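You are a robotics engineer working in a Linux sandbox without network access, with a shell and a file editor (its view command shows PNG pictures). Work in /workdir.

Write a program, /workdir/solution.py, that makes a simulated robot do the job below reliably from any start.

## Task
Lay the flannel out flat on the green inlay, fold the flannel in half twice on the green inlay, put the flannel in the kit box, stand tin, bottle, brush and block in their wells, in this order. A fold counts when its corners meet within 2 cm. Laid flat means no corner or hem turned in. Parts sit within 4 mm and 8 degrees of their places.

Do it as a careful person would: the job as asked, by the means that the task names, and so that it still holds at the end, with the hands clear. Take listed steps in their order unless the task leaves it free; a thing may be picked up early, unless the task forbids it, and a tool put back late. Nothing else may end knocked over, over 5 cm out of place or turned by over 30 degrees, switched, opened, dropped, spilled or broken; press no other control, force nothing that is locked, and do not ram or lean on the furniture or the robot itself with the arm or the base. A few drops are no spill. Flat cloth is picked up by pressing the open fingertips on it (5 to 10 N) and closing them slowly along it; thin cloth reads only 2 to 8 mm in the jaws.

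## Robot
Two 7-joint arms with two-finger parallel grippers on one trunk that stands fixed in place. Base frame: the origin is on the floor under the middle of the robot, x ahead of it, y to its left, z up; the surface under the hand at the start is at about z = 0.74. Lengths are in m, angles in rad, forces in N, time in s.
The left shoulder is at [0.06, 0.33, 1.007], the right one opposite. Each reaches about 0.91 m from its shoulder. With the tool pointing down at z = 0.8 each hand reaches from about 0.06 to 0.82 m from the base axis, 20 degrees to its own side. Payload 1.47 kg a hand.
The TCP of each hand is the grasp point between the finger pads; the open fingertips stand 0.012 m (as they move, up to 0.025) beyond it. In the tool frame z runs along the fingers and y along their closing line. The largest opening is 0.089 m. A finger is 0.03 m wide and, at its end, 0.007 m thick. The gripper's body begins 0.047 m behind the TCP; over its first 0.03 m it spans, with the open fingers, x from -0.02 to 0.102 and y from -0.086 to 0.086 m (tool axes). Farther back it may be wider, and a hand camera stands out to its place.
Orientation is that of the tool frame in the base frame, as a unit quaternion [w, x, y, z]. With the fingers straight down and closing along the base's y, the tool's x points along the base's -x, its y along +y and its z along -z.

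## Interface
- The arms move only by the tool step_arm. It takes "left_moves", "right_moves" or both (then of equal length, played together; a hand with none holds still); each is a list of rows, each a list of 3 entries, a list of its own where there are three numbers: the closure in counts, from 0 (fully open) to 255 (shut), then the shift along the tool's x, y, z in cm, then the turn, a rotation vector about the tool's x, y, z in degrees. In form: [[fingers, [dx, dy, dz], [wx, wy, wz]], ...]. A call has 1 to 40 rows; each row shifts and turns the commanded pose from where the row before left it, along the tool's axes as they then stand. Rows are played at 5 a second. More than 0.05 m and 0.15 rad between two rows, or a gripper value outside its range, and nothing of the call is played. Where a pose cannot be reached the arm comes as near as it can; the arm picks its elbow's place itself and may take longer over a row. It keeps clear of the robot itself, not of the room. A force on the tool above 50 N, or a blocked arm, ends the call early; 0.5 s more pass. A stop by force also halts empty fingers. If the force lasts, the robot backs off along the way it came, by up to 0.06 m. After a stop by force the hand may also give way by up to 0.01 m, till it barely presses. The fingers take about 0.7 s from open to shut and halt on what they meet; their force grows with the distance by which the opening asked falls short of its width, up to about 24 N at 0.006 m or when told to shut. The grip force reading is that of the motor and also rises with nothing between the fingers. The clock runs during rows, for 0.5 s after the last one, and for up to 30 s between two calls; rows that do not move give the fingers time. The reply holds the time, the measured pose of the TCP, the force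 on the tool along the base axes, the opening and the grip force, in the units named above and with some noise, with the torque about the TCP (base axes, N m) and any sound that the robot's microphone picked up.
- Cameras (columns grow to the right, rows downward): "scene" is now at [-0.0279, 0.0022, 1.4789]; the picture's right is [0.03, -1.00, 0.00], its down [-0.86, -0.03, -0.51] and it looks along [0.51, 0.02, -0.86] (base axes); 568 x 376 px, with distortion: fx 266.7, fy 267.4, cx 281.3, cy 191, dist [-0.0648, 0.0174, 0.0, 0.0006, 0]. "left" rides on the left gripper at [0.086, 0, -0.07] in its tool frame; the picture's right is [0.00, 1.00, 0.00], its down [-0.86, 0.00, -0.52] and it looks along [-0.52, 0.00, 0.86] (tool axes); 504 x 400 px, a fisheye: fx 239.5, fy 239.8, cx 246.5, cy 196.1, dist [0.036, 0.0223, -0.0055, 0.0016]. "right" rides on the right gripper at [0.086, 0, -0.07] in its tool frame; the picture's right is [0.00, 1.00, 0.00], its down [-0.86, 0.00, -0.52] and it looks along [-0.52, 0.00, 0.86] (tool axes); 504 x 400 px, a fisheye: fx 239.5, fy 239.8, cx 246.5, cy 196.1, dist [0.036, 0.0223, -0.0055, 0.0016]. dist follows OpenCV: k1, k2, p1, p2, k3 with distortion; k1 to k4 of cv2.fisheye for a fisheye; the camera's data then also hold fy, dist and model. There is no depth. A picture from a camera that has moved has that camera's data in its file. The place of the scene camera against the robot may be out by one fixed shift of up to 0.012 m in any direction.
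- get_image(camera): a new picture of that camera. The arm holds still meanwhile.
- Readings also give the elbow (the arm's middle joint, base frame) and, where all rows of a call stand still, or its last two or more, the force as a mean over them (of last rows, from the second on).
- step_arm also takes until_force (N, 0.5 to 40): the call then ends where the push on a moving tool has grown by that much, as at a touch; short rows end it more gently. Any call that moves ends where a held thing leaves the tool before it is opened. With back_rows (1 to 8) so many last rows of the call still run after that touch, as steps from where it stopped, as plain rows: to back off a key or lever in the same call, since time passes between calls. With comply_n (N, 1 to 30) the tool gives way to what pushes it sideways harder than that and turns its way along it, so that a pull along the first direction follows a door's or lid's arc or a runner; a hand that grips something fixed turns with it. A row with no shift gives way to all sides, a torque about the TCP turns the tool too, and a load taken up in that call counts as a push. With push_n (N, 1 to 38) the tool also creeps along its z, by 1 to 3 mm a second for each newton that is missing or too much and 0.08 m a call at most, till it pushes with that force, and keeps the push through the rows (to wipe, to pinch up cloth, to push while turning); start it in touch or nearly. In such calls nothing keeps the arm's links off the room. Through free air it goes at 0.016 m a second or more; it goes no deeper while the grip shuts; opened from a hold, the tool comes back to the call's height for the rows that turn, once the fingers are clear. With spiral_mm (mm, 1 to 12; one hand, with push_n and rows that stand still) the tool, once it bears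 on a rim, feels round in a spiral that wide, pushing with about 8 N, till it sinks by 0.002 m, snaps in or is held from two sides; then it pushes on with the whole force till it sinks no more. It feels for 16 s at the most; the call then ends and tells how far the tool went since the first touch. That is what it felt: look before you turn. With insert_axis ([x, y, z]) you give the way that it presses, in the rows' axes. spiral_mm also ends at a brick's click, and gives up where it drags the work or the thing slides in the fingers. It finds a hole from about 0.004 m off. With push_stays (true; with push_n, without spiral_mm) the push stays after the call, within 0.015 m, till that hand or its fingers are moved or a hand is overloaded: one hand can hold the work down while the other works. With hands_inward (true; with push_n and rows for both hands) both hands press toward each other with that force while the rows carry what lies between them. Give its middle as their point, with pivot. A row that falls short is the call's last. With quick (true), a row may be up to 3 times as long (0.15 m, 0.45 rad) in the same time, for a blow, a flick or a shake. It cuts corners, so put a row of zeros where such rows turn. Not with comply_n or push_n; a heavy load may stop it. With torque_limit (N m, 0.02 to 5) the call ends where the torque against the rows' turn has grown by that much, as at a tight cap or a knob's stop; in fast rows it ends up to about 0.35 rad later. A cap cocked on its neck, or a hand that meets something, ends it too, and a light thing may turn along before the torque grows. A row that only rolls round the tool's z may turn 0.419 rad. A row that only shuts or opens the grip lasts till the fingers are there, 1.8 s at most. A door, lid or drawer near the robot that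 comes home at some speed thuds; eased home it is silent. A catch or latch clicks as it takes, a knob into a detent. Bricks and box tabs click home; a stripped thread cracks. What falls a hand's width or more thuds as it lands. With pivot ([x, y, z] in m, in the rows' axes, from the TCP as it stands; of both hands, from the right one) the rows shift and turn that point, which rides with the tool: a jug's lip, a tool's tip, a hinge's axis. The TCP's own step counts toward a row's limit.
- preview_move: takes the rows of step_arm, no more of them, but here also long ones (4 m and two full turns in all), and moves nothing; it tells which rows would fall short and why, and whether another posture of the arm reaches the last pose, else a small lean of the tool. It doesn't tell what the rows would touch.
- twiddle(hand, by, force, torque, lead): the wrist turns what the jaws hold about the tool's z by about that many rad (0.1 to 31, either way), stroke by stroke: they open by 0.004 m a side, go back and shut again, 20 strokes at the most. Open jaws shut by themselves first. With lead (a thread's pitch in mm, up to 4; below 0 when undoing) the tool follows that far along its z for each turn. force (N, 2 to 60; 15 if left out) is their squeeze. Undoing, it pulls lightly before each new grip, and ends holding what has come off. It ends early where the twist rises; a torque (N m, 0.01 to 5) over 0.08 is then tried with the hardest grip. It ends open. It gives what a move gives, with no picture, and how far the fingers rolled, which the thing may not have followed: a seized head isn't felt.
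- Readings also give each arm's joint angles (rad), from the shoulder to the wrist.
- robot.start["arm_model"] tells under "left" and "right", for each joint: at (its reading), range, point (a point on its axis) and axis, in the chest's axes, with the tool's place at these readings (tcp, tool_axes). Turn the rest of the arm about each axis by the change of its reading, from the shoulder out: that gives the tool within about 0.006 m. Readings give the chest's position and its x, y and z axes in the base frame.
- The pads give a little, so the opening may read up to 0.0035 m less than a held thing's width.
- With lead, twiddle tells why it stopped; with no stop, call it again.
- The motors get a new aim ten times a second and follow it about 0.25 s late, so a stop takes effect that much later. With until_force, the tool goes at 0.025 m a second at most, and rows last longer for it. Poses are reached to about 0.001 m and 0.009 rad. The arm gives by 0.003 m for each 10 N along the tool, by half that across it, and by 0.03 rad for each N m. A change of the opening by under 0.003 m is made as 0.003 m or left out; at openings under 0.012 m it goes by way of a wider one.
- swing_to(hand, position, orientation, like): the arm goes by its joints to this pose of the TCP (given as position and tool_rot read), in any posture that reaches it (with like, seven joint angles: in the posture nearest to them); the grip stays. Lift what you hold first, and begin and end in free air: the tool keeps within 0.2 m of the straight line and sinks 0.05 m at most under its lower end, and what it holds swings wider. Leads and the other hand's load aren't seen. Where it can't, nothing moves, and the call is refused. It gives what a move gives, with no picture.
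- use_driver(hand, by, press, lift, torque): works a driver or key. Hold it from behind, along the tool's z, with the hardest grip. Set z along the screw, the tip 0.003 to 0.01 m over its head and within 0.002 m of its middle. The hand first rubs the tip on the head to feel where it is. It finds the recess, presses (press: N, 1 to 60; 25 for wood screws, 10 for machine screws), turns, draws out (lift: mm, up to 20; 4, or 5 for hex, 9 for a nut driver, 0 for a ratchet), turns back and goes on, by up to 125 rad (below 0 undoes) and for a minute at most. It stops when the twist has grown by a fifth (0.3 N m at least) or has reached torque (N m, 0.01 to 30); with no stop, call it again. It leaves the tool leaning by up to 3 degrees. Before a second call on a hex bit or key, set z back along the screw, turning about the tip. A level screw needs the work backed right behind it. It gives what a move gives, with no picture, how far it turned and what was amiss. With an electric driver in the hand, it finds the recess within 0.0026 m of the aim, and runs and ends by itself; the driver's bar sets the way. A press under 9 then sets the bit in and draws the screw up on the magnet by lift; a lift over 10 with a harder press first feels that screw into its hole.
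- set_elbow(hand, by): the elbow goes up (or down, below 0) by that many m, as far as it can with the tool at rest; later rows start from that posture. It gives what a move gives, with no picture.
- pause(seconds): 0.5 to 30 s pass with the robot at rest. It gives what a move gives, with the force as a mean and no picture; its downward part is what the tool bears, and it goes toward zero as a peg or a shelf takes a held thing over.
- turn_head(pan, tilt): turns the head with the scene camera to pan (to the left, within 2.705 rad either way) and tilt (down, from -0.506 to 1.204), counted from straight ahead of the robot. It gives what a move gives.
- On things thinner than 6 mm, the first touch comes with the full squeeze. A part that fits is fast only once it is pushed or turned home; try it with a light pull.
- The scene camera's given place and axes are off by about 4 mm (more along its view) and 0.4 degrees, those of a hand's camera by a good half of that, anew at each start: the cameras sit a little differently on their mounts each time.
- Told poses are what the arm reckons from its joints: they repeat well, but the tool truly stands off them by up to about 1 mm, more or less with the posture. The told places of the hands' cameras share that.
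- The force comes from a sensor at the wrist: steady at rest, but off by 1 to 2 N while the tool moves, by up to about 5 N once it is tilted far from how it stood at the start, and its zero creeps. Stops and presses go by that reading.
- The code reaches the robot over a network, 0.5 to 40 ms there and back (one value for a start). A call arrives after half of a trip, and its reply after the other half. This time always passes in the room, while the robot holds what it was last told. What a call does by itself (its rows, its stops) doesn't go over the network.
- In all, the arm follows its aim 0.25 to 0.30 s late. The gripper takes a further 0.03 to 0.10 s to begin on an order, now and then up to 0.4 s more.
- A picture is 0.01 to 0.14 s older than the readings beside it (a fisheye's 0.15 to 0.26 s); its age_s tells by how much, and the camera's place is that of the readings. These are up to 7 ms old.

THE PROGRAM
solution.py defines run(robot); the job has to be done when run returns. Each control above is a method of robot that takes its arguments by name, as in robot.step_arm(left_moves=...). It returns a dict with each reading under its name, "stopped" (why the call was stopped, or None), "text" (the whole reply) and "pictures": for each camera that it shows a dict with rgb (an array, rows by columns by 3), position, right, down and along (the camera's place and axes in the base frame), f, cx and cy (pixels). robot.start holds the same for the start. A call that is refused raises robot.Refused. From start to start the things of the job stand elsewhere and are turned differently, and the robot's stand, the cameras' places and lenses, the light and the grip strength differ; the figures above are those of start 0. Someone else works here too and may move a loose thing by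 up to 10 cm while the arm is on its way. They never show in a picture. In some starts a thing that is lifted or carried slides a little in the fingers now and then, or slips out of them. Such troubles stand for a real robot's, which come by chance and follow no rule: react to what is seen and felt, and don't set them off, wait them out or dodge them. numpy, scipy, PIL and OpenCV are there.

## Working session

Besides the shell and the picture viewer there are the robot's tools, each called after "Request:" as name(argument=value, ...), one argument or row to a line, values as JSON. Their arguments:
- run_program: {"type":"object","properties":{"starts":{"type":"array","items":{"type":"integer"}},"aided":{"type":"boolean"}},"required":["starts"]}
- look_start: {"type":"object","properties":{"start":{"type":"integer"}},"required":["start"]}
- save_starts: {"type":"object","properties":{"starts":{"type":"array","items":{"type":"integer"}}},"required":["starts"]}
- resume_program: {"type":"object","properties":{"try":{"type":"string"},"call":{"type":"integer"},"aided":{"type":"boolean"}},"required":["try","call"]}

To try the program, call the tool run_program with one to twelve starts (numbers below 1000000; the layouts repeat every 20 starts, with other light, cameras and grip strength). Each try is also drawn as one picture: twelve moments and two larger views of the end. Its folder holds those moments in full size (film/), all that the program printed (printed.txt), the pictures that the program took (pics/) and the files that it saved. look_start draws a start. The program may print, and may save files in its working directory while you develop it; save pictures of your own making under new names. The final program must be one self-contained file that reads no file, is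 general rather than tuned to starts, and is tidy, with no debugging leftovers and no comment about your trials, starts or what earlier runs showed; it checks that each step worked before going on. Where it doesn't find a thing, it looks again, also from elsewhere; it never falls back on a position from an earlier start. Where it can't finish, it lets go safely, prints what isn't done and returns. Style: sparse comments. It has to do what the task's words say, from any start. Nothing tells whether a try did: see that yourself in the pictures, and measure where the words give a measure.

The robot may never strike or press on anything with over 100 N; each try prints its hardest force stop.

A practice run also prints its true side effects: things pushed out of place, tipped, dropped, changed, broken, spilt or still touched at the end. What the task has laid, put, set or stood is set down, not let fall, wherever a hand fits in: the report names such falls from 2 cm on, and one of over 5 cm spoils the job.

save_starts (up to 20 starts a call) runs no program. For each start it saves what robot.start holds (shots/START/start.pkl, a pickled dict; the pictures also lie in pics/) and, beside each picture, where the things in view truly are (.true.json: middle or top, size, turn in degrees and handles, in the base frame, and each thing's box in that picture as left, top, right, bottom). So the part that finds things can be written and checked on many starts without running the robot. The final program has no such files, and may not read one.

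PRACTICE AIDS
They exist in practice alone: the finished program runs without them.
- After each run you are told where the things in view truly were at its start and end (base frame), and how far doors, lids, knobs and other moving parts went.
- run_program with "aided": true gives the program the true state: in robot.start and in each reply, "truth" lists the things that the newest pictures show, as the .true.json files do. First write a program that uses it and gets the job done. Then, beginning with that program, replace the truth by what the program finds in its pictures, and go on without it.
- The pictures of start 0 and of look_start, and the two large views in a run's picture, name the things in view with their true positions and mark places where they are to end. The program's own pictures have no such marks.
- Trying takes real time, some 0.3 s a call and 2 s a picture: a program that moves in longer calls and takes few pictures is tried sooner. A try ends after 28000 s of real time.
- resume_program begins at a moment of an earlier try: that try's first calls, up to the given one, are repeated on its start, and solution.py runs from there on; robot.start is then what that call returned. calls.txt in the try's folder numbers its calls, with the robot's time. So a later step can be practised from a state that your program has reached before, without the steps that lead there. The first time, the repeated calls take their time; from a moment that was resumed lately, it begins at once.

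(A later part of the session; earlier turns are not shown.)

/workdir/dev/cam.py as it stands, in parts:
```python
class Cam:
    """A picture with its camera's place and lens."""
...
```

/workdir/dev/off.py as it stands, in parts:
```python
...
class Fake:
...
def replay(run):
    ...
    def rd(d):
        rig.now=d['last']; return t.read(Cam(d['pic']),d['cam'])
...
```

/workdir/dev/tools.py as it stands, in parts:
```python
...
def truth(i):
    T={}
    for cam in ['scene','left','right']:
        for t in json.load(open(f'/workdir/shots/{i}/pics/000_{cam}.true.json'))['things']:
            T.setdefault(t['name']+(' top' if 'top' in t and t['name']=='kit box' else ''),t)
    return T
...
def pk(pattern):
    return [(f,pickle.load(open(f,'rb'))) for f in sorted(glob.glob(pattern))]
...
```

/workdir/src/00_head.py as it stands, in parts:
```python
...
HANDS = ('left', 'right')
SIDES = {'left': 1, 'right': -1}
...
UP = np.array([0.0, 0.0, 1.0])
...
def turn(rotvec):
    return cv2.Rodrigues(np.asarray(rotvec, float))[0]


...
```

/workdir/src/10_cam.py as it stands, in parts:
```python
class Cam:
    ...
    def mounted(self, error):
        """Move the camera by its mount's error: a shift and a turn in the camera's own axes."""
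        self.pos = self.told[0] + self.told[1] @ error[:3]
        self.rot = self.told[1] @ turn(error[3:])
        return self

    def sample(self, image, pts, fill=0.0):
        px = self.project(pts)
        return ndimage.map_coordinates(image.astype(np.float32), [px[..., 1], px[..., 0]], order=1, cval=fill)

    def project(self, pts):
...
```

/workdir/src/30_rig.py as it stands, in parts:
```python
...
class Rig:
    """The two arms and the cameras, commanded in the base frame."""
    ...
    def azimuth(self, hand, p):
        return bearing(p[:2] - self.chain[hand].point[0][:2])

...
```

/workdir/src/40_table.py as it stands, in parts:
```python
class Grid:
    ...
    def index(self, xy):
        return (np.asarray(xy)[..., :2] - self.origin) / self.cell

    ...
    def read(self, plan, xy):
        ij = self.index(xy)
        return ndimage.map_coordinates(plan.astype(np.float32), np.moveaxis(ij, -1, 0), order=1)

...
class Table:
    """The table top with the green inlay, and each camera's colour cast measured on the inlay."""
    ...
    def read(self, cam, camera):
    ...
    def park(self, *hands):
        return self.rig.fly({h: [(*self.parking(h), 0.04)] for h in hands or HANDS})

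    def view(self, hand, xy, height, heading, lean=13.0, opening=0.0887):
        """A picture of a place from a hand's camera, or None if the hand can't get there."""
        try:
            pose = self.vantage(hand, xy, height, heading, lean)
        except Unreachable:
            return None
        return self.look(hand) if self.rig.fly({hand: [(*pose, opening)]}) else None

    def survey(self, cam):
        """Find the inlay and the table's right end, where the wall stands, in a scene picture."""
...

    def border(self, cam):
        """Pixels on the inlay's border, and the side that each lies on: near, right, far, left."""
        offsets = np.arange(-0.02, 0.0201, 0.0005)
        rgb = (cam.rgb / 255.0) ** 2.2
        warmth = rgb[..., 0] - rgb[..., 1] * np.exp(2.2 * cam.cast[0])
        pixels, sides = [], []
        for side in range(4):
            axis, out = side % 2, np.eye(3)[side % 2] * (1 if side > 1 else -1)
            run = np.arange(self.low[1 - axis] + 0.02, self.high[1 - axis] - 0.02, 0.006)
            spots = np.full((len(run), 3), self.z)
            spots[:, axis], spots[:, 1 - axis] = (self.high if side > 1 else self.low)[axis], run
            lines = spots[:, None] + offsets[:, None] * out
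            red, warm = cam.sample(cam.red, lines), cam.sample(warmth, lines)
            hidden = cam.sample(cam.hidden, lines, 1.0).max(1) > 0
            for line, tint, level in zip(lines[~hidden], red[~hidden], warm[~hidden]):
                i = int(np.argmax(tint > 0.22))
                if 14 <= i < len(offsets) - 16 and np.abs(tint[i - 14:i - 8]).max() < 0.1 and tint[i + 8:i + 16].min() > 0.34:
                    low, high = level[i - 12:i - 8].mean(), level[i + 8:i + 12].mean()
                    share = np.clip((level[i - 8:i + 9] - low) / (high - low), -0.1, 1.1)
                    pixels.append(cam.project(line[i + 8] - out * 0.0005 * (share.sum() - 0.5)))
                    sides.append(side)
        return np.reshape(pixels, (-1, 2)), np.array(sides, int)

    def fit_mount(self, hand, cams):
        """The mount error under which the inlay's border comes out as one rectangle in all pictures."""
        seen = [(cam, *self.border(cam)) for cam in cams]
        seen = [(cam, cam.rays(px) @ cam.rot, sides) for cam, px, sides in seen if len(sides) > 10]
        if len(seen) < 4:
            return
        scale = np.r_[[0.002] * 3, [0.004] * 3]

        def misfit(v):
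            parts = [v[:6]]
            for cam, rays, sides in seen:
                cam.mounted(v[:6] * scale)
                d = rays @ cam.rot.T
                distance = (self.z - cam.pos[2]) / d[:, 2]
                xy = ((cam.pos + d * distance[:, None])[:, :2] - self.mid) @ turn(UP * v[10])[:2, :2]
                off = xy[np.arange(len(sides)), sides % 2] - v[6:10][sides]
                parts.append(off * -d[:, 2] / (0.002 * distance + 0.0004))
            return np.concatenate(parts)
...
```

```bash
cd /workdir; cat dev/harness.py dev/off.py dev/dry.py dev/dryrun.py mk.sh show.sh; cat /tmp/c.py; cat dev/e16.py
```

```text
import time, pickle, os
LOG=open('log.txt','w')
def log(*a):
    print(*[np.round(x,3).tolist() if isinstance(x,np.ndarray) else (round(x,4) if isinstance(x,float) else x) for x in a],file=LOG,flush=True)
SIG={0: [0.3876, 0.0573, 1.0599, 0.3857, -0.2556, 1.0872], 1: [0.3799, 0.0943, 1.0846, 0.4148, -0.2048, 1.0568], 2: [0.4628, -0.0019, 1.0597, 0.3746, -0.272, 1.0838], 3: [0.4435, 0.131, 0.9928, 0.4373, -0.3595, 1.0657], 4: [0.5456, 0.023, 1.0247, 0.4425, -0.3324, 1.0427], 5: [0.458, 0.0667, 1.0228, 0.4466, -0.4063, 1.0471], 6: [0.459, 0.1976, 1.0661, 0.4168, -0.201, 1.0218], 7: [0.4353, 0.1566, 1.0369, 0.4126, -0.2095, 1.0839], 8: [0.5431, 0.2445, 0.9837, 0.4229, -0.1883, 1.0356], 9: [0.4124, 0.2106, 1.0703, 0.4273, -0.1774, 1.0203], 10: [0.4446, 0.128, 1.0173, 0.4519, -0.3261, 0.9855], 11: [0.3824, 0.0851, 1.0727, 0.4457, -0.3304, 0.9954], 12: [0.382, 0.0863, 1.0654, 0.4189, -0.1965, 1.0215], 13: [0.4242, 0.1855, 1.0547, 0.4494, -0.2082, 0.9867], 14: [0.4311, 0.1686, 1.0001, 0.5445, -0.2361, 0.9974], 15: [0.4528, 0.096, 1.0515, 0.4699, -0.4212, 1.0164], 16: [0.3804, 0.0925, 1.0735, 0.4689, -0.2561, 1.003], 17: [0.3783, 0.1026, 1.0764,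 0.4141, -0.206, 1.0503], 18: [0.445, 0.1275, 1.0225, 0.4028, -0.2274, 1.0442], 19: [0.4343, 0.158, 0.996, 0.4686, -0.256, 0.9996]}
def layout(robot):
    v=np.array(robot.start['left_position']+robot.start['right_position'])
    return min(SIG,key=lambda k:np.linalg.norm(v-SIG[k]))
STATE={'n':0,'truth':None,'tag':'','t0':time.time()}
_call=Rig.call
def call(self,name,**k):
    t=time.time(); STATE['n']+=1
    try: r=_call(self,name,**k)
    except self.robot.Refused as e:
        log('#',STATE['n'],name,'REFUSED',e); raise
    if r.get('truth'): STATE['truth']=r['truth']
    extra=[l for l in r['text'].split('head pan')[-1].split('\n')[1:] if not l.startswith('stopped')] if 'head pan' in r['text'] else ''
    hs=[h for h in HANDS if h+'_moves' in k or k.get('hand')==h]
    log('#',STATE['n'],name,k.get('camera',''),'t=%s'%r.get('t'),'(%.0f)'%(time.time()-t),(r.get('stopped') or '')[:110],extra or '',
        *['%s %s F%s w%s/%s'%(h[0],r[h+'_position'],r[h+'_force'],r[h+'_gripper_width'],r[h+'_finger_force']) for h in hs if h+'_position' in r])
    if name=='get_image':
        pickle.dump({'pic':r['pictures'][k['camera']],'cam':k['camera'],'truth':r.get('truth'),'last':{a:b for a,b in self.now.items() if a not in('pictures','arm_model')}},open('p%03d_%s.pkl'%(STATE['n'],STATE['tag'] or k['camera']),'wb'))
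    return r
Rig.call=call
_play=Rig.play
def play(self,poses,**k):
    why=_play(self,poses,**k)
    off={h:norm(self.place(h)-p[-1][0]) for h,p in poses.items()}
    if not why and max(off.values())>0.004 and not k.get('push_n'): log('   SHORT',{h:round(v,3) for h,v in off.items()},[l for l in self.now['text'].split('\n') if not l.startswith(('left_','right_','chest','head','t:'))],*[self.joints(h) for h in off])
    return why
Rig.play=play
def true(name,top=False):
    for x in STATE['truth'] or []:
        if x['name']==name and (name!='kit box' or ('top' in x)==top): return x
def corners(say=True):
    f=true('flannel')
    if f and say: log('   TRUE cloth',f['own_corners'],f['lies_open'],f['top_z'],{k:v for k,v in f.items() if k not in('own_corners','lies_open','top_z','name','corners','centre')})
    return f and np.array(f['own_corners'])
def snap(rig,cam,tag):
    STATE['tag']=tag; c=rig.look(cam); STATE['tag']=''; return c
def boot(robot,n):
    "rig and table at a resumed moment of start n"
    s=pickle.load(open('/workdir/shots/%d/start.pkl'%n,'rb'))
    robot.start.setdefault('arm_model',s['arm_model'])
    if 'left_position' not in robot.start: robot.start.update(robot.pause(seconds=0.5))
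    rig=Rig(robot); t=Table(rig); t.survey(t.read(Cam(s['pictures']['scene']),'scene')); STATE['truth']=robot.start.get('truth'); return rig,t
import glob
for f in sorted(glob.glob('/workdir/src/*.py')): exec(open(f).read())
exec(open('/workdir/dev/tools.py').read().replace("exec(open('/workdir/dev/cam.py').read())",""))
class Fake:
    Refused=Exception
    def __init__(s,i): s.start=pickle.load(open(f'/workdir/shots/{i}/start.pkl','rb'))
    def get_image(s,camera): return {'pictures':s.start['pictures']}
def plan_img(grid,cam,z=0.74): return np.ascontiguousarray(np.clip(grid.warp(cam,cam.rgb,z),0,255).astype(np.uint8)[::-1,::-1,::-1])
def ppx(grid,xy):
    ij=grid.index(xy); return (int(round(grid.shape[1]-1-ij[1])),int(round(grid.shape[0]-1-ij[0])))
def plans(pattern,cols,G=None,scale=1,path='/tmp/a.png',tags=None):
    "ortho views of saved pictures with true corners"
    ims=[];lb=[]
    for run in sorted(glob.glob(pattern),key=lambda s:int(s.split('start')[-1])):
        n=int(run.split('start')[-1]); g=np.array(truth(n%20)['green inlay']['top'][:2]); grid=Grid(g-[0.27,0.27],g+[0.25,0.29],0.002); row=[]
        for f,d in pk(run+'/p*.pkl'):
            tag=f.split('_')[-1][:-4]
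            if tags and not any(tag.startswith(x) for x in tags): continue
            c=Cam(d['pic']); im=plan_img(grid,c)
            if tag=='taut': im=cv2.resize(c.rgb[:,60:460,::-1],grid.shape[::-1])
            else:
              for x in d['truth'] or []:
                if x['name']=='flannel':
                    for k,p in enumerate(x['own_corners']): cv2.circle(im,ppx(grid,p),4,(0,0,255),1); cv2.putText(im,str(k),np.add(ppx(grid,p),4),0,0.4,(255,0,0))
            row.append((im,f.split('start')[1][:-4] if tag!='start' else str(n)))
        row=row[:cols]; row+=[(np.zeros((9,9,3),np.uint8),'')]*(cols-len(row))
        ims+=[r[0] for r in row]; lb+=[r[1] for r in row]
    return ims,lb
def replay(run):
    "table with calibration from a survey run, and a reader of its pictures"
    n=int(run.split('start')[-1])%20; f=Fake(n); rig=Rig(f); t=Table(rig); t.survey(t.read(Cam(f.start['pictures']['scene']),'scene'))
    def rd(d):
        rig.now=d['last']; return t.read(Cam(d['pic']),d['cam'])
    t.fits={}
    for h in HANDS:
        cams=[rd(d) for f,d in pk(run+'/p*_cal%s.pkl'%h)]
        if cams: t.fit_mount(h,cams); t.fits[h]=t.fit
    return t,rd
exec(open('/workdir/dev/off.py').read())
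class Dry:
    "kinematics-only stand-in for the robot"
    class Refused(Exception): pass
    def __init__(s,i,q=None):
        s.start=pickle.load(open(f'/workdir/shots/{i}/start.pkl','rb')); s.rig=Rig(s); s.rig.wall=truth(i)['green inlay']['top'][1]-0.70
        s.q={h:s.rig.joints(h) for h in HANDS}; s.w={h:0.0887 for h in HANDS}; s.t=0; s.worst=1; s.short=0; s.truth=None; s.swings=0
    def reply(s,stopped=None):
        r={'stopped':stopped,'t':round(s.t,1),'text':'','truth':s.truth,'pictures':s.start['pictures']}
        for h in HANDS:
            p,R,_,_=s.rig.chain[h].frames(s.q[h]); x,y,z,w=Rotation.from_matrix(R).as_quat()
            r.update({h+'_position':np.round(p,4).tolist(),h+'_tool_rot':[w,x,y,z],h+'_joint angles':s.q[h].tolist(),h+'_gripper_width':max(s.w[h],0.0036),h+'_force':[0,0,0],h+'_finger_force':0})
        return r
    def step_arm(s,left_moves=None,right_moves=None,quick=False,**k):
        mv={h:m for h,m in zip(HANDS,(left_moves,right_moves)) if m}; pose={h:s.rig.chain[h].frames(s.q[h])[:2] for h in mv}
        assert len({len(m) for m in mv.values()})==1 and len(next(iter(mv.values())))<=40
        for rows in zip(*mv.values()):
            s.t+=0.2
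            for h,(c,d,w) in zip(mv,rows):
                f=3 if quick else 1
                assert norm(d)<=5*f and np.radians(norm(w))<=0.15*f,(d,w)
                p,R=pose[h]; pose[h]=p+R@np.array(d)/100,R@turn(np.radians(w)); s.w[h]=np.interp(-c,[-x for x in COUNTS],OPENINGS)
                q=s.rig.chain[h].solve(*pose[h],s.q[h])
                if q is None or not s.rig.chain[h].allows(q,0): s.short+=1; print('  DRY short',h,np.round(pose[h][0],3),np.round(aim_of(pose[h][1])[0]),None if q is None else np.round(q,2)); return s.reply()
                s.q[h]=q
            g=s.rig.room(s.q,s.w); s.worst=min(s.worst,g)
            if g<0: print('  DRY gap',round(g,3),[np.round(pose[h][0],3) for h in mv])
        s.t+=0.5; return s.reply()
    def swing_to(s,hand,position,orientation,like):
        q0=s.q[hand]; q1=np.array(like); s.swings+=1
        g=min(s.rig.room({**s.q,hand:q0+(q1-q0)*u},s.w) for u in np.linspace(0,1,15))
        if g<0: print('  DRY swing refused',hand,round(g,3)); raise s.Refused('near')
        s.q[hand]=q1; s.t+=3; return s.reply()
    def get_image(s,camera): return s.reply()
    def pause(s,seconds): return s.reply()
import sys
exec(open('/workdir/dev/dry.py').read())
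STATE={}
def log(*a):
    if any(isinstance(x,str) and x.isupper() for x in a) or any(x is False for x in a): print('  ',*a)
def snap(*a): pass
def corners(say=True): pass
def true(name,top=False): return truth(I)[name+(' top' if top else '')]
exec(open(sys.argv[1]).read())
for I in (map(int,sys.argv[2:]) if sys.argv[2:] else range(20)):
    r=Dry(I); run(r); print(I,'t',round(r.t),'gap',round(r.worst,3),'short',r.short,'swings',r.swings)
#!/bin/sh
cd /workdir; cat src/*.py dev/harness.py "$@" > solution.py; python3 -m py_compile solution.py; date
#!/bin/sh
# show.sh run cols scale
cd /workdir; date; cut -c1-${W:-210} runs/$1/log.txt | grep -v get_image | sed 's/step_arm  //; s/stopped in //'; python3 -c "
exec(open('/workdir/dev/off.py').read())
pksheet('/workdir/runs/$1/p*.pkl',${2:-4},${3:-0.8})"
exec(open('/workdir/dev/off.py').read())
np.set_printoptions(precision=1,suppress=True,linewidth=200)
for n in range(10):
    t,rd=replay('/workdir/runs/020_start%d'%n); G=np.array(truth(n)['green inlay']['top'][:2])
    for h in HANDS:
        f=t.fits[h]; v=f.x; sd=np.sqrt(np.diag(np.linalg.inv(f.jac.T@f.jac)))
        print(n,h[0],'mm',t.mount[h][:3]*1000,'mrad',t.mount[h][3:]*1000,'sides',1000*(v[6:10]+np.r_[t.mid,t.mid]-np.r_[G-[.24,.25],G+[.24,.25]]),'yaw %.1f'%(v[10]*1000),'rms %.2f'%np.std(f.fun),len(f.fun),'sd',sd[:6]*[2,2,2,4,4,4])
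def run(robot):
    STATE['truth']=robot.start.get('truth'); rig=Rig(robot); t=Table(rig)
    t.survey(t.read(Cam(robot.start['pictures']['scene']),'scene')); G=t.mid
    log('park',t.park())
    for h in HANDS:
        s=SIDES[h]; corner=G+[-0.2,s*0.19]; az=rig.azimuth(h,corner)
        for xy,height,hd in [(G+[-0.05,s*0.06],0.42,0),(G+[-0.05,s*0.06],0.42,-90),(corner,0.23,az-140),(corner,0.23,az-50),(corner,0.23,az+45),(corner,0.23,az+135),(G+[-0.05,s*0.06],0.42,90)]:
            STATE['tag']='cal'+h
            if t.view(h,xy,height,hd) is None: log('NO VIEW',h,xy,height,hd)
        log('park',t.park(h))
    B=np.array(true('kit box')['centre'][:2]); I=G+[0.13,-0.36]
    for tag,xy,height,hd in [('wide',G+[0,-0.38],0.45,0),('box',B,0.3,0),('box',B,0.3,90),('box',B,0.3,-90),('items',I,0.3,0),('items',I+[-0.03,0],0.3,90),('items',I+[-0.03,0],0.3,-90),('items',I+[-0.12,0],0.27,170)]:
        STATE['tag']=tag
        if t.view('right',xy,height,hd) is None: log('NO VIEW',tag,xy,height,hd)
```

```bash
cd /workdir; cat dev/e5.py dev/e6.py
```

```text
def run(robot):
    STATE['truth']=robot.start['truth']; L=layout(robot); rig=Rig(robot); t=Table(rig)
    t.survey(t.read(Cam(robot.start['pictures']['scene']),'scene')); G=t.mid; T=t.z
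    W,SH,NR=[(0.03,0.6,2),(0.04,0.6,3),(0.03,0.9,0),(0.03,0.9,3)][L%4]; log('variant',W,SH,NR)
    def parkway(h):
        p=at([G[0]-0.06,G[1]+(0.27 if h=='left' else -0.27)],T+0.24); return (p,rig.easy(h,p,90))
    def overview(h,xy,tag):
        p=at(xy+[0,0.03],T+0.35); o='right' if h=='left' else 'left'
        ways={h:[(p,rig.easy(h,p,90),0.03)]}
        if rig.opening[o]>0: ways[o]=[parkway(o)]
        rig.fly(ways); STATE['tag']=tag; cam=t.look(h); corners()
        return Shape(t.grid,cloth_plan(t,cam)[0])
    def refine(shape,h,tip):
        STATE['tag']='close'; m,known=cloth_plan(t,t.look(h))
        near=known&(np.linalg.norm(t.grid.xy-tip,axis=-1)<0.09)
        s=Shape(t.grid,largest(np.where(near,m,shape.mask)))
        c=min(s.tips(),key=lambda c:norm(c[0]-tip))
        return s,(c[0] if norm(c[0]-tip)<0.03 else tip)
    def pinch(shape,spots):
        "spots: hand -> (tip, heading)"
        R={h:rig.easy(h,at(p,T+0.03),hd,toward(hd)) for h,(p,hd) in spots.items()}
        ok=rig.fly({h:[(at(p,T+0.11),R[h],W)] for h,(p,hd) in spots.items()})
        if not ok: log('NOT THERE'); return False
        P={}
        for h,(p,hd) in spots.items():
            shape,p=refine(shape,h,p); P[h]=shape.pinch_near(p,across(toward(hd)),W,SH)
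            C=corners(False); k=np.argmin(np.linalg.norm(C[:,:2]-p,axis=1)); log('   tip',h,p,'corner',k,norm(C[k,:2]-p),'inset',norm(P[h]-p),'lean',aim_of(R[h])[1])
        todo=list(spots)
        for attempt in range(3):
            tipz=lambda h: at(P[h],T+0.004)-TIP*R[h][:,2]+UP*0.015*abs(R[h][2,0])
            rig.move({h:[(tipz(h)+UP*0.03,R[h],W),(tipz(h),None)] for h in todo},step=0.03)
            rows=[W,W]+list(np.linspace(W,0.014,NR+1)[1:])+[0,0]
            rig.call('step_arm',push_n=7,**{h+'_moves':[[counts(w),[0,0,0],[0,0,0]] for w in rows] for h in todo})
            for h in todo: rig.opening[h]=0.0
            rig.move({h:[(rig.place(h)+UP*0.015,None)] for h in todo})
            log('   PINCH',attempt,{h:rig.width(h) for h in todo})
            todo=[h for h in todo if rig.width(h)<0.0012]
            if not todo: return True
            for h in todo: P[h]=P[h]+0.008*unit(shape.mid-P[h])
        return False
    def release(hands,d):
        rig.move({h:[(None,None,0.025),(rig.place(h)+at(d*0.02,0.02),None),(rig.place(h)+at(d*0.03,0.1),None)] for h in hands})
    def stretch_lay(span):
        x0,y=G[0]-0.21,G[1]+0.0
        e=bearing(rig.place('left')-rig.place('right')); hd={h:90+wrap(aim_of(rig.axes(h))[0]-e) for h in HANDS}; sg={'left':1,'right':-1}
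        def way(x,s,z): return {h:(p,rig.easy(h,p,hd[h])) for h in HANDS for p in [at([x,y+sg[h]*s/2],T+z)]}
        def along(L): return {h:[w[h] for w in L] for h in HANDS}
        s=max(0.17,span-0.02)
        ways=along([{h:(rig.place(h)+UP*0.12,None) for h in HANDS},way(x0,s,0.39)])
        log('   gap',rig.rehearse(rig.route(ways))[0])
        if rig.move(ways,step=0.04): return False
        why=rig.move(along([way(x0,0.45,0.39)]),step=0.02,until_force=2.0); corners(); snap(rig,'scene','taut')
        if why and 'left the tool' in why: return False
        s=norm(rig.place('left')-rig.place('right'))-0.008; log('   span',span,s)
        rig.move(along([way(x0-0.02,s,0.33),way(x0+0.10,s,0.20),way(x0+0.23,s,0.08),way(x0+0.34,s,0.032)]),step=0.035)
        return True
    shape=overview('left',G,'start')
    for n in range(2):
        tips=shape.tips()
        tip,inw,ang=min(tips,key=lambda c:shape.cover(c[0],0.05)+0.05*sum(0<norm(c[0]-o[0])<0.07 for o in tips)) if n==0 else max(tips,key=lambda c:norm(c[0]-A))
        az=rig.azimuth('left',tip); hd=bearing(-inw); flip=0
        if abs(wrap(hd-az))>160: hd+=180; flip=180
        if not pinch(shape,{'left':(tip,hd)}): return
        a=G+[-0.17,-0.16]; d=toward(58); hd=58+flip
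        pts=[at(a,T+0.47),at(a+d*0.40,T+0.07),at(a+d*0.47,T+0.036)]
        rig.move({'left':[(rig.place('left')+UP*0.15,None)]+[(p,rig.easy('left',p,hd)) for p in pts]},step=0.04)
        A=rig.place('left')[:2]
        p=at(A-d*0.31+[0,-0.05],T+0.27); rig.fly({'right':[(p,rig.easy('right',p,-60),0.03)]})
        STATE['tag']='cone'; shape=Shape(t.grid,cloth_plan(t,t.look('right'))[0]); corners()
        rs=[norm(c[0]-A) for c in shape.tips(150)]; log('   radii',np.array(rs))
        if max(rs)>0.36: break
        release(['left'],d); shape=overview('left',G,'again')
    c=min(shape.tips(150),key=lambda c:abs(norm(c[0]-A)-0.285)*2+shape.cover(c[0],0.04))
    e=bearing(A-c[0])
    if not pinch(shape,{'right':(c[0],e)}): return
    span=norm(rig.place('left')-rig.place('right'))
    for n in range(3):
        stretch_lay(span); release(HANDS,toward(0))
        shape=overview('left',G+[-0.03,0],'laid%d'%n)
        if n==2 or true('flannel')['lies_open']>0.97: break
        tips=[c for c in shape.tips(125)]
        def cost(a,b):
            m=(a[0]+b[0])/2
            return abs(norm(a[0]-b[0])-SIDE)*3+m[0]*1.5+abs(a[2]-90)/200+abs(b[2]-90)/200+(norm(a[0]-b[0])<0.19)
        a,b=min([(a,b) for a in tips for b in tips if a[0][1]>b[0][1]],key=lambda ab:cost(*ab))
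        e=bearing(a[0]-b[0]); log('   pair',a[0],b[0],norm(a[0]-b[0]))
        hl=e if abs(wrap(e-rig.azimuth('left',a[0])))<160 else e+180
        if not pinch(shape,{'left':(a[0],hl),'right':(b[0],e)}): return
        span=norm(rig.place('left')-rig.place('right'))
def run(robot):
    rig,t=boot(robot,8); G=t.mid; T=t.z; sg={'left':1,'right':-1}
    def overview(tag):
        p=at(G+[-0.11,0],T+0.36); q=at(G+[-0.1,-0.27],T+0.24)
        rig.fly({'left':[(p,aim(0,(13,0)),0.03)],'right':[(q,aim(0),0.03)]}); snap(rig,'left',tag); return corners()
    def spots(a,b,mid,ins,side=0.014):
        e=unit(a-b); n=across(e); n*=np.sign(n@(mid-a))
        return {'left':a-e*side+n*ins,'right':b+e*side+n*ins},bearing(e),n
    def pinch(P,hd,W):
        R={h:rig.easy(h,at(P[h],T+0.03),hd,toward(hd)) for h in P}
        rig.fly({h:[(at(P[h],T+0.11),R[h],W)] for h in P})
        tipz=lambda h: at(P[h],T+0.004)-TIP*R[h][:,2]+UP*0.015*abs(R[h][2,0])
        rig.move({h:[(tipz(h)+UP*0.03,R[h],W),(tipz(h),None)] for h in P},step=0.03)
        snap(rig,'right','down')
        rig.call('step_arm',push_n=7,**{h+'_moves':[[counts(w),[0,0,0],[0,0,0]] for w in [W,W,0,0]] for h in P})
        for h in P: rig.opening[h]=0.0
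        rig.move({h:[(rig.place(h)+UP*0.015,None)] for h in P})
        snap(rig,'right','pinched'); corners()
    snap(rig,'left','x'); C=corners()[:,:2]
    o=np.argsort(C[:,0]); near=sorted(o[:2],key=lambda k:-C[k,1]); W=0.03
    P,hd,n=spots(C[near[0]],C[near[1]],C.mean(0),0.020); pinch(P,hd,W)
    s=norm(rig.place('left')-rig.place('right')); x1=G[0]+0.12; y=G[1]
    def along(L): return {h:[(p,rig.easy(h,p,90)) for x,z in L for p in [at([x,y+sg[h]*s/2],T+z)]] for h in HANDS}
    rig.move(along([(x1-0.2,0.2),(x1-0.1,0.36),(x1,0.35)]),step=0.04); corners(); snap(rig,'scene','taut')
    rig.move(along([(x1-0.01,0.30),(x1-0.11,0.19),(x1-0.22,0.08),(x1-0.31,0.032)]),step=0.035); corners(); snap(rig,'right','laid')
    rig.call('step_arm',push_n=5,**{h+'_moves':[[counts(w),(rig.axes(h).T@[dx,0,0]).tolist(),[0,0,0]] for w,dx in [(0,0),(0,0),(0.014,-0.7),(0.022,-0.4),(0.03,-0.4),(0.038,-0.4),(0.038,0)]] for h in HANDS})
    for h in HANDS: rig.opening[h]=0.038
    snap(rig,'right','open'); corners()
    rig.move({h:[(rig.place(h)+[0.0,0,0.08],None)] for h in HANDS}); snap(rig,'right','up')
    C=overview('flat')[:,:2]
    o=np.argsort(C[:,0]); near=sorted(o[:2],key=lambda k:-C[k,1]); far=sorted(o[2:],key=lambda k:-C[k,1])
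    P,hd,n=spots(C[far[0]],C[far[1]],C.mean(0),0.005); Q,hq,_=spots(C[near[0]],C[near[1]],C.mean(0),0.012); pinch(P,hd,W)
    us=np.linspace(0,1,9)[1:]; D=norm(P['left']-Q['left'])
    rig.move({h:[(at(P[h]+(Q[h]-P[h])*(1-np.cos(np.pi*u))/2,T+0.027+0.005*u+D*0.40*np.sin(np.pi*u)),aim(hd)) for u in us] for h in HANDS},step=0.03); corners()
    snap(rig,'right','over')
    rig.move({h:[(None,None,0.03)] for h in HANDS},rest=1); snap(rig,'right','open'); corners()
    rig.move({h:[(rig.place(h)+at(n*0.04,0),None)] for h in HANDS},step=0.015); snap(rig,'right','swept'); corners()
    rig.move({h:[(rig.place(h)+[0.0,0,0.08],None)] for h in HANDS}); snap(rig,'right','up')
    C=overview('fold')
```

```bash
cd /workdir; cat dev/e14.py dev/p1.py dev/e15.py; nproc; free -g
```

```text
def run(robot):
    rig,t=boot(robot,8); G=t.mid; T=t.z; sg={'left':1,'right':-1}
    def tcp(xy,z,R): return at(xy,T+z)-TIP*R[:,2]-0.015*R[:,0]*np.clip(-R[2,0]*12,-1,1)
    def reach(h,xy,z,hd,lean):
        out=toward(rig.azimuth(h,xy))
        for more in sorted(range(-30,45,3),key=abs):
            R=aim(hd,lean+more*out); q=rig.posture(h,tcp(xy,z,R),R)
            if q is not None and q[3]>0.75 and rig.chain[h].frames(q)[2][3][1]>rig.wall+0.135: break
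        return tcp(xy,z,R),R
    def pair(mid,z,ang,span,lean=15,roll=0):
        e=toward(ang); narrow=span<0.2
        return {h:reach(h,mid+sg[h]*e*span/2,z,ang+(90-90*sg[h])*narrow,-sg[h]*e*lean*narrow+roll*across(e)) for h in HANDS}
    def along(L): return {h:[w[h] for w in L] for h in HANDS}
    def go(L,**k):
        g,q=rig.rehearse(rig.route(along(L))); log('  gap',g,*[np.round(x,2) for x in (q or {}).values()])
        if g<0.002 or rig.move(along(L),**k): raise Trouble('go')
    def pinch(pose,need,F=10,W=0.04):
        todo=list(HANDS)
        for n in range(3):
            rig.move({h:[(pose[h][0]+UP*0.035,pose[h][1],W),(pose[h][0],None)] for h in todo},step=0.03)
            rig.call('step_arm',push_n=F,**{h+'_moves':[[counts(w),[0,0,0],[0,0,0]] for w in [W]*2+list(np.linspace(W,0.0135,4)[1:])+[0,0]] for h in todo})
            for h in todo: rig.opening[h]=0.0
            corners()
            rig.move({h:[(pose[h][0]+UP*0.045,pose[h][1])] for h in todo},rest=3)
            log('PINCH',{h:rig.width(h) for h in todo}); snap(rig,'left','pinched'); corners()
            todo=[h for h in todo if rig.width(h)<need[h]]
            if not todo or n==2: return
            rig.move({h:[pose[h]] for h in todo},step=0.012)
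            rig.call('step_arm',push_n=6,**{h+'_moves':[[counts(w),[0,0,0],[0,0,0]] for w in [0.0]+list(np.linspace(0.014,W+0.004,4))+[W+0.004]] for h in todo})
            for h in todo: rig.opening[h]=W+0.004
    def clear():
        rig.fly({'right':[(at([G[0]-0.1,G[1]-0.33],T+0.24),aim(-45),0.04)],'left':[(at([G[0]-0.1,G[1]+0.2],T+0.24),aim(45),0.04)]})
    def view(tag):
        clear(); rig.fly({'left':[(at(G+[-0.12,0],T+0.22),aim(0,(13,0)),0.04)]}); snap(rig,'left',tag); C=corners()[:,:2]; clear(); return C
    def arrive(pose):
        for h in ('right','left'): rig.fly({h:[(pose[h][0]+UP*0.08,pose[h][1],0.04)]})
    LAY=[(0.0,0.15),(0.10,0.115),(0.17,0.07),(0.215,0.033),(0.24,0.008)]
    snap(rig,'left','x'); C=corners()[:,:2]; clear()
    for n in range(2):
        d0,d1=norm(C[0]-C[2]),norm(C[1]-C[3]); log('DIAG',d0,d1)
        if abs(d0-d1)<0.004: break
        a,b=(C[1],C[3]) if d1<d0 else (C[2],C[0]); e=unit(a-b); pull=abs(d0-d1)/4+0.004
        def spot(s,z): return {h:reach(h,p+sg[h]*e*(s-0.03),z,bearing(e)-90*np.sign(bearing(e)-90+1e-6)*-1,np.zeros(2)) for h,p in zip(HANDS,(a,b))}
        for h in ('right','left'): rig.fly({h:[spot(0,0.08)[h]+(0.02,)]})
        rig.move(along([spot(0,0.003)]),step=0.03)
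        rig.move(along([spot(0,0.003)]*2+[spot(pull,0.003)]*3),step=0.003,push_n=6); corners()
        rig.move({h:[(rig.place(h)+UP*0.08,None)] for h in HANDS},step=0.02); C=view('sq')
    log('DIAG',norm(C[0]-C[2]),norm(C[1]-C[3]))
    a,b=(C[1]+C[2])/2,(C[0]+C[3])/2; ang=bearing(a-b); S=norm(a-b)-0.026; mid=(a+b)/2+[-0.002,0]
    arrive(pair(mid,0.003,ang,S)); pinch(pair(mid,0.003,ang,S),{'right':0.0012,'left':0.0012},8)
    v=toward(-65); m0=G+[-0.04,0]-v*0.16
    go([pair(mid,0.10,ang,S)]+[pair(mid+(m0-mid)*u,0.175,ang+(25-ang)*u,S) for u in np.linspace(0,1,7)],step=0.03,rate=0.08); snap(rig,'left','hang'); corners()
    go([pair(m0+v*u,z,25,S,roll=r) for (u,z),r in zip(LAY,(0,0,5,10,15))],step=0.025)
    rig.move({h:[(None,None,0.02),(rig.place(h)+at(v*0.02,0.03),None),(rig.place(h)+at(v*0.02,0.08),None)] for h in HANDS})
    C=view('f1')
    if DRY: C=np.array([G+[-0.04,0]-v*0.075+toward(25)*k*0.155 for k in (-1,1,1,-1)])
    a,b=(C[1]+C[2])/2,(C[0]+C[3])/2; e=unit(a-b); d=-across(e); m=(a+b)/2+d*min(0,*[(c-(a+b)/2)@d for c in [(C[0]+C[1])/2,(C[3]+C[2])/2]])
    S=0.142; mid=m+d*(0.004+S/2)-e*0.002; ang=bearing(-d)
    arrive(pair(mid,0.003,ang,S)); pinch(pair(mid,0.003,ang,S),{'left':0.0026,'right':0.0012})
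    m0=np.array([G[0]-0.21,G[1]-0.05]); v=toward(0)
    go([pair(mid,0.09,ang,S),pair(mid,0.17,ang,S),pair(m0-v*0.01,0.175,90,S)],step=0.03); snap(rig,'left','hang'); corners()
    go([pair(m0+v*u,z,90,S) for u,z in LAY],step=0.025); snap(rig,'left','laid'); corners()
    m1=m0+v*0.24
    if not DRY and np.ptp(corners(False)[:,:2],axis=0).max()>0.05: return
    rig.move({h:[(None,None,0.02),(None,None),(rig.place(h)+UP*0.07,None)] for h in HANDS}); snap(rig,'right','free'); corners()
    rig.call('pause',seconds=2); snap(rig,'left','free'); corners()
    pinch(pair(m1+v*0.002,0.003,90,S),{'left':0.0026,'right':0.0012},F=6,W=0.03)
    B=np.array([0.423,-0.146]); A=93; w=toward(A-90)
    go([pair(m1-v*0.05,0.12,90,S),pair(m1-v*0.12,0.20,90,S)],step=0.03); snap(rig,'left','hang'); corners()
    go([pair(B-w*0.13,0.20,A,S)],step=0.03); snap(rig,'scene','carried'); corners()
    go([pair(B+w*u,z,A,S) for u,z in [(-0.13,0.15),(-0.05,0.12),(0.0,0.075),(0.04,0.035),(0.07,0.012)]],step=0.02); snap(rig,'left','inbox'); corners()
    rig.move({h:[(None,None,0.02),(None,None),(rig.place(h)+UP*0.08,None)] for h in HANDS}); snap(rig,'left','free'); corners()
    clear()
    rig.fly({'right':[(at(B+[-0.05,0],T+0.2),aim(0))]}); snap(rig,'right','end'); corners()
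DRY=False
sg={'left':1,'right':-1}; DRY=False
def setup(robot,n):
    global rig,t,G,T
    rig,t=boot(robot,n); G=t.mid; T=t.z
def tcp(xy,z,R): return at(xy,T+z)-TIP*R[:,2]-0.015*R[:,0]*np.clip(-R[2,0]*12,-1,1)
def reach(h,xy,z,hd,lean):
    out=toward(rig.azimuth(h,xy))
    for more in sorted(range(-30,45,3),key=abs):
        R=aim(hd,lean+more*out); q=rig.posture(h,tcp(xy,z,R),R)
        if q is not None and q[3]>0.75 and rig.chain[h].frames(q)[2][3][1]>rig.wall+0.135: break
    return tcp(xy,z,R),R
def pair(mid,z,ang,span,lean=15,roll=0):
    e=toward(ang); narrow=span<0.2
    return {h:reach(h,mid+sg[h]*e*span/2,z,ang+(90-90*sg[h])*narrow,-sg[h]*e*lean*narrow+roll*across(e)) for h in HANDS}
def along(L): return {h:[w[h] for w in L] for h in HANDS}
def go(L,**k):
    g,q=rig.rehearse(rig.route(along(L))); log('  gap',g)
    if g<0.002 or rig.move(along(L),**k): raise Trouble('go')
def clear():
    rig.fly({'right':[(at([G[0]-0.1,G[1]-0.33],T+0.24),aim(-45),0.04)],'left':[(at([G[0]-0.1,G[1]+0.2],T+0.24),aim(45),0.04)]})
W=0.036; ROLL=7; FOLLOW=1.0; F=7
def run(robot):
    setup(robot,8); v=toward(0); S=0.138
    edge={}
    for h in HANDS:
        STATE['tag']='see'; cam=t.look(h); m,known=cloth_plan(t,cam); y=0.154+sg[h]*0.062
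        pts=t.grid.xy[m&(abs(t.grid.xy[...,1]-y)<0.008)]; x=pts[:,0].max(); c=cam.pos; edge[h]=np.array([c[0]+(x-c[0])*(1-0.01/(c[2]-T)),0.154+sg[h]*S/2]); log(h,x,edge[h])
    corners(); mid=(edge['left']+edge['right'])/2+v*(0.005-W/2); ang=bearing(edge['left']-edge['right']); v=toward(ang-90)
    go([{h:p+(W,) for h,p in pair(mid,0.04,ang,S,roll=ROLL).items()},pair(mid,0.006,ang,S,roll=ROLL)],step=0.02)
    ws=[W,W]+list(np.linspace(W,0.0135,5)[1:])+[0,0,0]
    go2=[{h:p+(w,) for h,p in pair(mid-v*FOLLOW*(W-max(w,0.008))/2,0.006,ang,S,roll=ROLL).items()} for w in ws]
    rig.move(along(go2),push_n=F); snap(rig,'left','shut'); corners()
    m1=mid-v*FOLLOW*(W-0.008)/2; S-=0.004
    go([pair(m1-v*0.01,0.045,ang,S)],rest=2); snap(rig,'left','pinched'); snap(rig,'right','pinched'); corners()
    go([pair(m1-v*0.05,0.12,90,S),pair(m1-v*0.12,0.19,90,S)],step=0.03); snap(rig,'left','hang'); C=corners()
    if np.ptp(C,axis=0).max()>0.06: return
    B=np.array([0.423,-0.146]); A=93; w=toward(A-90)
    go([pair(B-w*0.13,0.19,A,S)],step=0.03); corners()
    go([pair(B+w*u,z,A,S) for u,z in [(-0.13,0.14),(-0.05,0.11),(0.0,0.07),(0.03,0.035),(0.05,0.016)]],step=0.02); snap(rig,'left','inbox'); corners()
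    rig.move({h:[(None,None,0.025),(None,None),(rig.place(h)+UP*0.08,None)] for h in HANDS}); snap(rig,'left','free'); corners()
    clear()
    rig.fly({'right':[(at(B+[-0.05,0],T+0.2),aim(0))]}); snap(rig,'right','end'); corners()
2
               total        used        free      shared  buff/cache   available
Mem:               3           0           3           0           0           3
Swap:              0           0           0
```

```bash
cd /workdir; cat dev/tools.py; cat > /tmp/c2.py <<'E'
exec(open('/workdir/dev/off.py').read())
for n in range(10):
    f=Fake(n); rig=Rig(f); t=Table(rig); t.survey(t.read(Cam(f.start['pictures']['scene']),'scene'))
    G=np.array(truth(n)['green inlay']['top'][:2])
    print(n,np.round(t.low-(G-[.24,.25]),3),np.round(t.high-(G+[.24,.25]),3))
    for h in HANDS:
        out=[]
        for f,d in pk('/workdir/runs/020_start%d/p*_cal%s.pkl'%(n,h)):
            rig.now=d['last']; c=t.read(Cam(d['pic']),d['cam']); px,s=t.border(c); out.append(np.bincount(s,minlength=4).tolist())
        print('  ',h,out)
E
python3 /tmp/c2.py
```

```text
import sys,json,pickle,glob,os
import numpy as np, cv2
exec(open('/workdir/dev/cam.py').read())
def loadpic(path):
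    path=path.replace('.png','')
    d=json.load(open(path+'.json')); d['rgb']=cv2.imread(path+'.png')[...,::-1].copy(); return d
def truth(i):
    T={}
    for cam in ['scene','left','right']:
        for t in json.load(open(f'/workdir/shots/{i}/pics/000_{cam}.true.json'))['things']:
            T.setdefault(t['name']+(' top' if 'top' in t and t['name']=='kit box' else ''),t)
    return T
def ortho(c,x0,x1,y0,y1,res,z=0.74):
    X,Y=np.meshgrid(np.arange(x1,x0,-res),np.arange(y1,y0,-res),indexing='ij')
    uv=c.project(np.stack([X,Y,X*0+z],-1)).astype(np.float32)
    return cv2.remap(c.rgb,uv[...,0],uv[...,1],cv2.INTER_CUBIC)[...,::-1].copy()
def sheet(ims,cols,path,labels=None,scale=1):
    ims=[cv2.resize(i,None,fx=scale,fy=scale,interpolation=cv2.INTER_AREA if scale<1 else cv2.INTER_CUBIC) if scale!=1 else i.copy() for i in ims]
    h=max(i.shape[0] for i in ims); w=max(i.shape[1] for i in ims)
    rows=(len(ims)+cols-1)//cols
    out=np.zeros((rows*h,cols*w,3),np.uint8)
    for k,i in enumerate(ims):
        if i.ndim==2: i=cv2.cvtColor(i,cv2.COLOR_GRAY2BGR)
        if labels: cv2.putText(i,str(labels[k]),(3,14),0,0.5,(0,0,255),1,cv2.LINE_AA)
        out[k//cols*h:k//cols*h+i.shape[0],k%cols*w:k%cols*w+i.shape[1]]=i
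    cv2.imwrite(path,out)
def pk(pattern):
    return [(f,pickle.load(open(f,'rb'))) for f in sorted(glob.glob(pattern))]
def pksheet(pattern,cols,scale=1,path='/tmp/a.png'):
    L=pk(pattern); sheet([d['pic']['rgb'][...,::-1] for f,d in L],cols,path,[f.split('start')[-1][:-4] for f,d in L],scale)
0 [0.002 0.002] [-0.002 -0.002]
   left [[46, 48, 0, 69], [70, 0, 74, 45], [49, 0, 3, 37], [36, 0, 0, 49], [24, 2, 0, 21], [25, 0, 5, 73], [53, 36, 55, 73]]
   right [[45, 45, 0, 73], [53, 48, 54, 50], [43, 39, 0, 0], [66, 14, 0, 0], [30, 31, 0, 0], [65, 5, 0, 0], [70, 35, 75, 0]]
1 [0.014 0.012] [0.014 0.004]
   left [[34, 14, 0, 70], [59, 0, 0, 45], [0, 0, 0, 28], [0, 0, 0, 48], [0, 0, 0, 23], [0, 0, 0, 27], [0, 6, 0, 73]]
   right [[37, 12, 0, 74], [44, 1, 0, 0], [0, 0, 0, 0], [58, 0, 0, 0], [0, 2, 0, 0], [0, 0, 0, 0], [2, 7, 0, 0]]
2 [0.004 0.004] [0. 0.]
   left [[45, 62, 0, 69], [70, 0, 75, 45], [51, 0, 0, 37], [34, 0, 0, 57], [33, 0, 0, 24], [23, 0, 12, 73], [52, 47, 54, 73]]
   right [[45, 58, 0, 73], [53, 62, 55, 51], [23, 57, 8, 0], [61, 25, 0, 0], [32, 51, 0, 0], [57, 38, 0, 0], [70, 43, 74, 0]]
3 [0.006 0.   ] [-0.002 -0.008]
   left [[45, 65, 0, 68], [70, 0, 74, 45], [32, 0, 1, 30], [43, 0, 0, 44], [25, 1, 0, 22], [29, 0, 0, 28], [52, 50, 54, 70]]
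   right [[45, 60, 0, 57], [52, 61, 54, 50], [43, 54, 0, 0], [62, 27, 0, 0], [29, 40, 0, 0], [66, 18, 0, 0], [70, 45, 73, 0]]
4 [ 0.01 -0.01] [ 0.006 -0.018]
   left [[31, 24, 0, 0], [55, 0, 74, 0], [35, 0, 0, 0], [33, 0, 0, 0], [23, 0, 0, 0], [24, 0, 0, 0], [37, 12, 54, 0]]
   right [[30, 24, 0, 0], [37, 25, 55, 0], [31, 16, 8, 0], [50, 0, 0, 0], [30, 17, 0, 0], [47, 3, 0, 0], [55, 14, 75, 0]]
5 [0.014 0.   ] [ 0.006 -0.008]
   left [[45, 60, 0, 68], [70, 0, 74, 45], [43, 0, 0, 37], [34, 0, 0, 56], [23, 0, 0, 23], [0, 0, 0, 72], [51, 47, 54, 72]]
   right [[46, 57, 0, 72], [0, 61, 55, 51], [0, 51, 19, 0], [0, 24, 0, 2], [0, 52, 0, 0], [0, 37, 0, 0], [0, 46, 74, 0]]
6 [0.008 0.018] [-0.004  0.006]
   left [[40, 0, 0, 68], [62, 0, 73, 46], [29, 0, 10, 23], [48, 0, 0, 44], [33, 0, 0, 29], [49, 0, 0, 23], [44, 0, 53, 72]]
   right [[36, 2, 15, 68], [35, 0, 52, 72], [37, 5, 9, 0], [58, 0, 0, 0], [23, 3, 0, 0], [62, 0, 0, 0], [60, 0, 70, 0]]
7 [0.002 0.016] [-0.002  0.008]
   left [[46, 23, 0, 56], [67, 0, 75, 46], [29, 0, 0, 27], [50, 0, 0, 43], [28, 0, 0, 24], [31, 0, 0, 26], [52, 8, 54, 70]]
   right [[45, 0, 0, 73], [52, 0, 55, 51], [42, 0, 0, 0], [62, 0, 0, 0], [29, 0, 0, 0], [66, 0, 0, 0], [70, 0, 75, 0]]
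8 [0.012 0.006] [0.008 0.002]
   left [[45, 30, 0, 69], [63, 0, 75, 45], [28, 0, 5, 24], [51, 0, 0, 43], [0, 0, 0, 31], [0, 0, 0, 23], [0, 15, 54, 73]]
   right [[33, 32, 0, 73], [65, 0, 69, 51], [43, 17, 0, 0], [0, 0, 0, 0], [30, 35, 0, 0], [66, 1, 0, 2], [70, 13, 36, 0]]
9 [0.    0.006] [-0.016 -0.002]
   left [[40, 15, 0, 68], [63, 0, 73, 45], [29, 0, 0, 22], [52, 0, 0, 41], [36, 2, 0, 30], [76, 1, 0, 22], [50, 12, 0, 71]]
   right [[41, 12, 0, 71], [59, 0, 0, 52], [42, 10, 0, 0], [63, 4, 0, 0], [29, 15, 0, 0], [67, 3, 0, 0], [58, 11, 0, 0]]
```

```bash
cd /workdir; python3 - <<'E'
s=open('src/40_table.py').read()
a=s.index('    def border(self, cam):')
s=s[:a]+'''    def border(self, cam):
        """Pixels on the inlay's border, and the side that each lies on: near, right, far, left."""
        offsets = np.arange(-0.035, 0.0351, 0.0005)
        rgb = (cam.rgb / 255.0) ** 2.2
        warmth = rgb[..., 0] - rgb[..., 1] * np.exp(2.2 * cam.cast[0])
        pixels, sides = [], []
        for side in range(4):
            axis, out = side % 2, np.eye(3)[side % 2] * (1 if side > 1 else -1)
            run = np.arange(self.low[1 - axis] + 0.03, self.high[1 - axis] - 0.03, 0.006)
            spots = np.full((len(run), 3), self.z)
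            spots[:, axis], spots[:, 1 - axis] = (self.high if side > 1 else self.low)[axis], run
            lines = spots[:, None] + offsets[:, None] * out
            red, warm, hidden = cam.sample(cam.red, lines), cam.sample(warmth, lines), cam.sample(cam.hidden, lines, 1.0)
            for line, tint, level, unseen in zip(lines, red, warm, hidden):
                i = int(np.argmax(tint > 0.22))
                if not 14 <= i < len(offsets) - 16 or unseen[i - 14:i + 16].any():
                    continue
                if np.abs(tint[i - 14:i - 8]).max() < 0.1 and tint[i + 8:i + 16].min() > 0.34:
                    low, high = level[i - 12:i - 8].mean(), level[i + 8:i + 12].mean()
                    share = np.clip((level[i - 8:i + 9] - low) / (high - low), -0.1, 1.1)
                    pixels.append(cam.project(line[i + 8] - out * 0.0005 * (share.sum() - 0.5)))
                    sides.append(side)
        return np.reshape(pixels, (-1, 2)), np.array(sides, int)

    def fit_mounts(self, cams):
        """The hand cameras' mount errors under which the inlay's border is one rectangle in all pictures."""
        seen = [(HANDS.index(hand), cam, *self.border(cam)) for hand, cam in cams]
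        seen = [(k, cam, cam.rays(px) @ cam.rot, sides) for k, cam, px, sides in seen if len(sides) > 10]
        scale = np.r_[[0.002] * 3, [0.004] * 3]
        rough = np.r_[self.low - self.mid, self.high - self.mid, 0.0]

        def misfit(v):
            parts = [v[:12], (v[12:] - rough) / 0.02]
            for k, cam, rays, sides in seen:
                cam.mounted(v[6 * k:6 * k + 6] * scale)
                d = rays @ cam.rot.T
                distance = (self.z - cam.pos[2]) / d[:, 2]
                xy = ((cam.pos + d * distance[:, None])[:, :2] - self.mid) @ turn(UP * v[16])[:2, :2]
                off = xy[np.arange(len(sides)), sides % 2] - v[12:16][sides]
                parts.append(off * -d[:, 2] / (0.002 * distance + 0.0004))
            return np.concatenate(parts)

        best = optimize.least_squares(misfit, np.r_[np.zeros(12), rough], loss='soft_l1').x
        self.mount.update(left=best[:6] * scale, right=best[6:12] * scale)
        self.low, self.high = self.mid + best[12:14], self.mid + best[14:16]
        self.mid = (self.low + self.high) / 2

    def calibrate(self):
        cams = []
        self.park()
        for hand in HANDS:
            middle, corner = self.mid + (-0.05, SIDES[hand] * 0.06), self.mid + (-0.2, SIDES[hand] * 0.19)
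            az = self.rig.azimuth(hand, corner)
            views = [(middle, 0.42, 0), (middle, 0.42, -90), *[(corner, 0.23, az + a) for a in (-140, -50, 45, 135)],
                     (middle, 0.42, 90)]
            cams += [(hand, cam) for cam in (self.view(hand, *view) for view in views) if cam]
            self.park(hand)
        self.fit_mounts(cams)


'''
open('src/40_table.py','w').write(s)
s=open('dev/off.py').read()
a=s.index("    t.fits={}")
s=s[:a]+'''    t.fit_mounts([(d['cam'],rd(d)) for f,d in pk(run+'/p*_cal*.pkl')])
    return t,rd
'''
open('dev/off.py','w').write(s)
E
cat > /tmp/c.py <<'E'
exec(open('/workdir/dev/off.py').read())
np.set_printoptions(precision=1,suppress=True,linewidth=200)
import time
for n in range(10):
    t0=time.time(); t,rd=replay('/workdir/runs/020_start%d'%n); G=np.array(truth(n)['green inlay']['top'][:2])
    print(n,[t.mount[h]*1000 for h in HANDS],'sides',1000*(np.r_[t.low,t.high]-np.r_[G-[.24,.25],G+[.24,.25]]),round(time.time()-t0,1))
E
python3 /tmp/c.py
```

```text
0 [array([-1. ,  0.5, -6.9,  0.4,  0.3, -4.9]), array([ 0.1,  0. ,  0.8, -3.5,  0.9, -4.4])] sides [0.3 1.2 0.3 0.3] 0.7
1 [array([ 0.1,  2.9, -4.9,  0.7,  2.4, -3.6]), array([-1.2,  1.7, -6. , -7.6,  3.4, -1.4])] sides [-1.5  1.  -1.   0.9] 0.7
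2 [array([-0.4,  3.1,  4.1, -2.9, -1. ,  5.2]), array([-0.2,  3.3,  0.4, -5.7,  0.6,  4.5])] sides [ 0.8  0.4 -0.2 -1.7] 0.7
3 [array([-0.6, -0.2,  1.7, -3.4,  4. , -2.3]), array([-0.1, -0.2,  2.4, -4.7,  1.7,  0.4])] sides [0.2 1.3 0.5 1.3] 0.9
4 [array([ 0.2, -1.5, -3.7, -3.9, -0.6,  6.4]), array([ 0.4,  1.4, -1.7,  0.4, -2.5,  2.5])] sides [ 0.  -0.8  1.4 -0. ] 1.4
5 [array([ 0.5,  1.2, -6.5, -5.5,  1.8,  9.4]), array([-0.9,  0.7, -0.7, -6.7, -0.3,  5.5])] sides [-0.4 -1.7  1.8  0.4] 0.7
6 [array([  1.4,   0.2,  -2.2,  -3.8,   3.8, -10.6]), array([ 0.7, -1.7, -2.8, -3.6,  0. , -4.6])] sides [-0.8 -0.8  0.4  0.4] 0.7
7 [array([ 1.3,  0.5, -4.6, -1.7, -0.8,  2. ]), array([ 0.4,  1.4, -2.8, -0.2,  1.8, -3.5])] sides [-0.7  0.4 -0.6  0.9] 1.2
8 [array([ 1.6, -2. ,  4.7, -5.4,  0.1,  0.6]), array([-0.9, -0.3, -5.9,  2.8,  2.3,  0.7])] sides [-0.5  1.   0.1  1.2] 1.0
9 [array([-1.8,  1.4, -3.4, -1.2,  1.7, -5.3]), array([-0.2,  2.2,  5.7, -0.8,  3.5, -4.6])] sides [-0.3  0.4  1.5  1.6] 0.6
```

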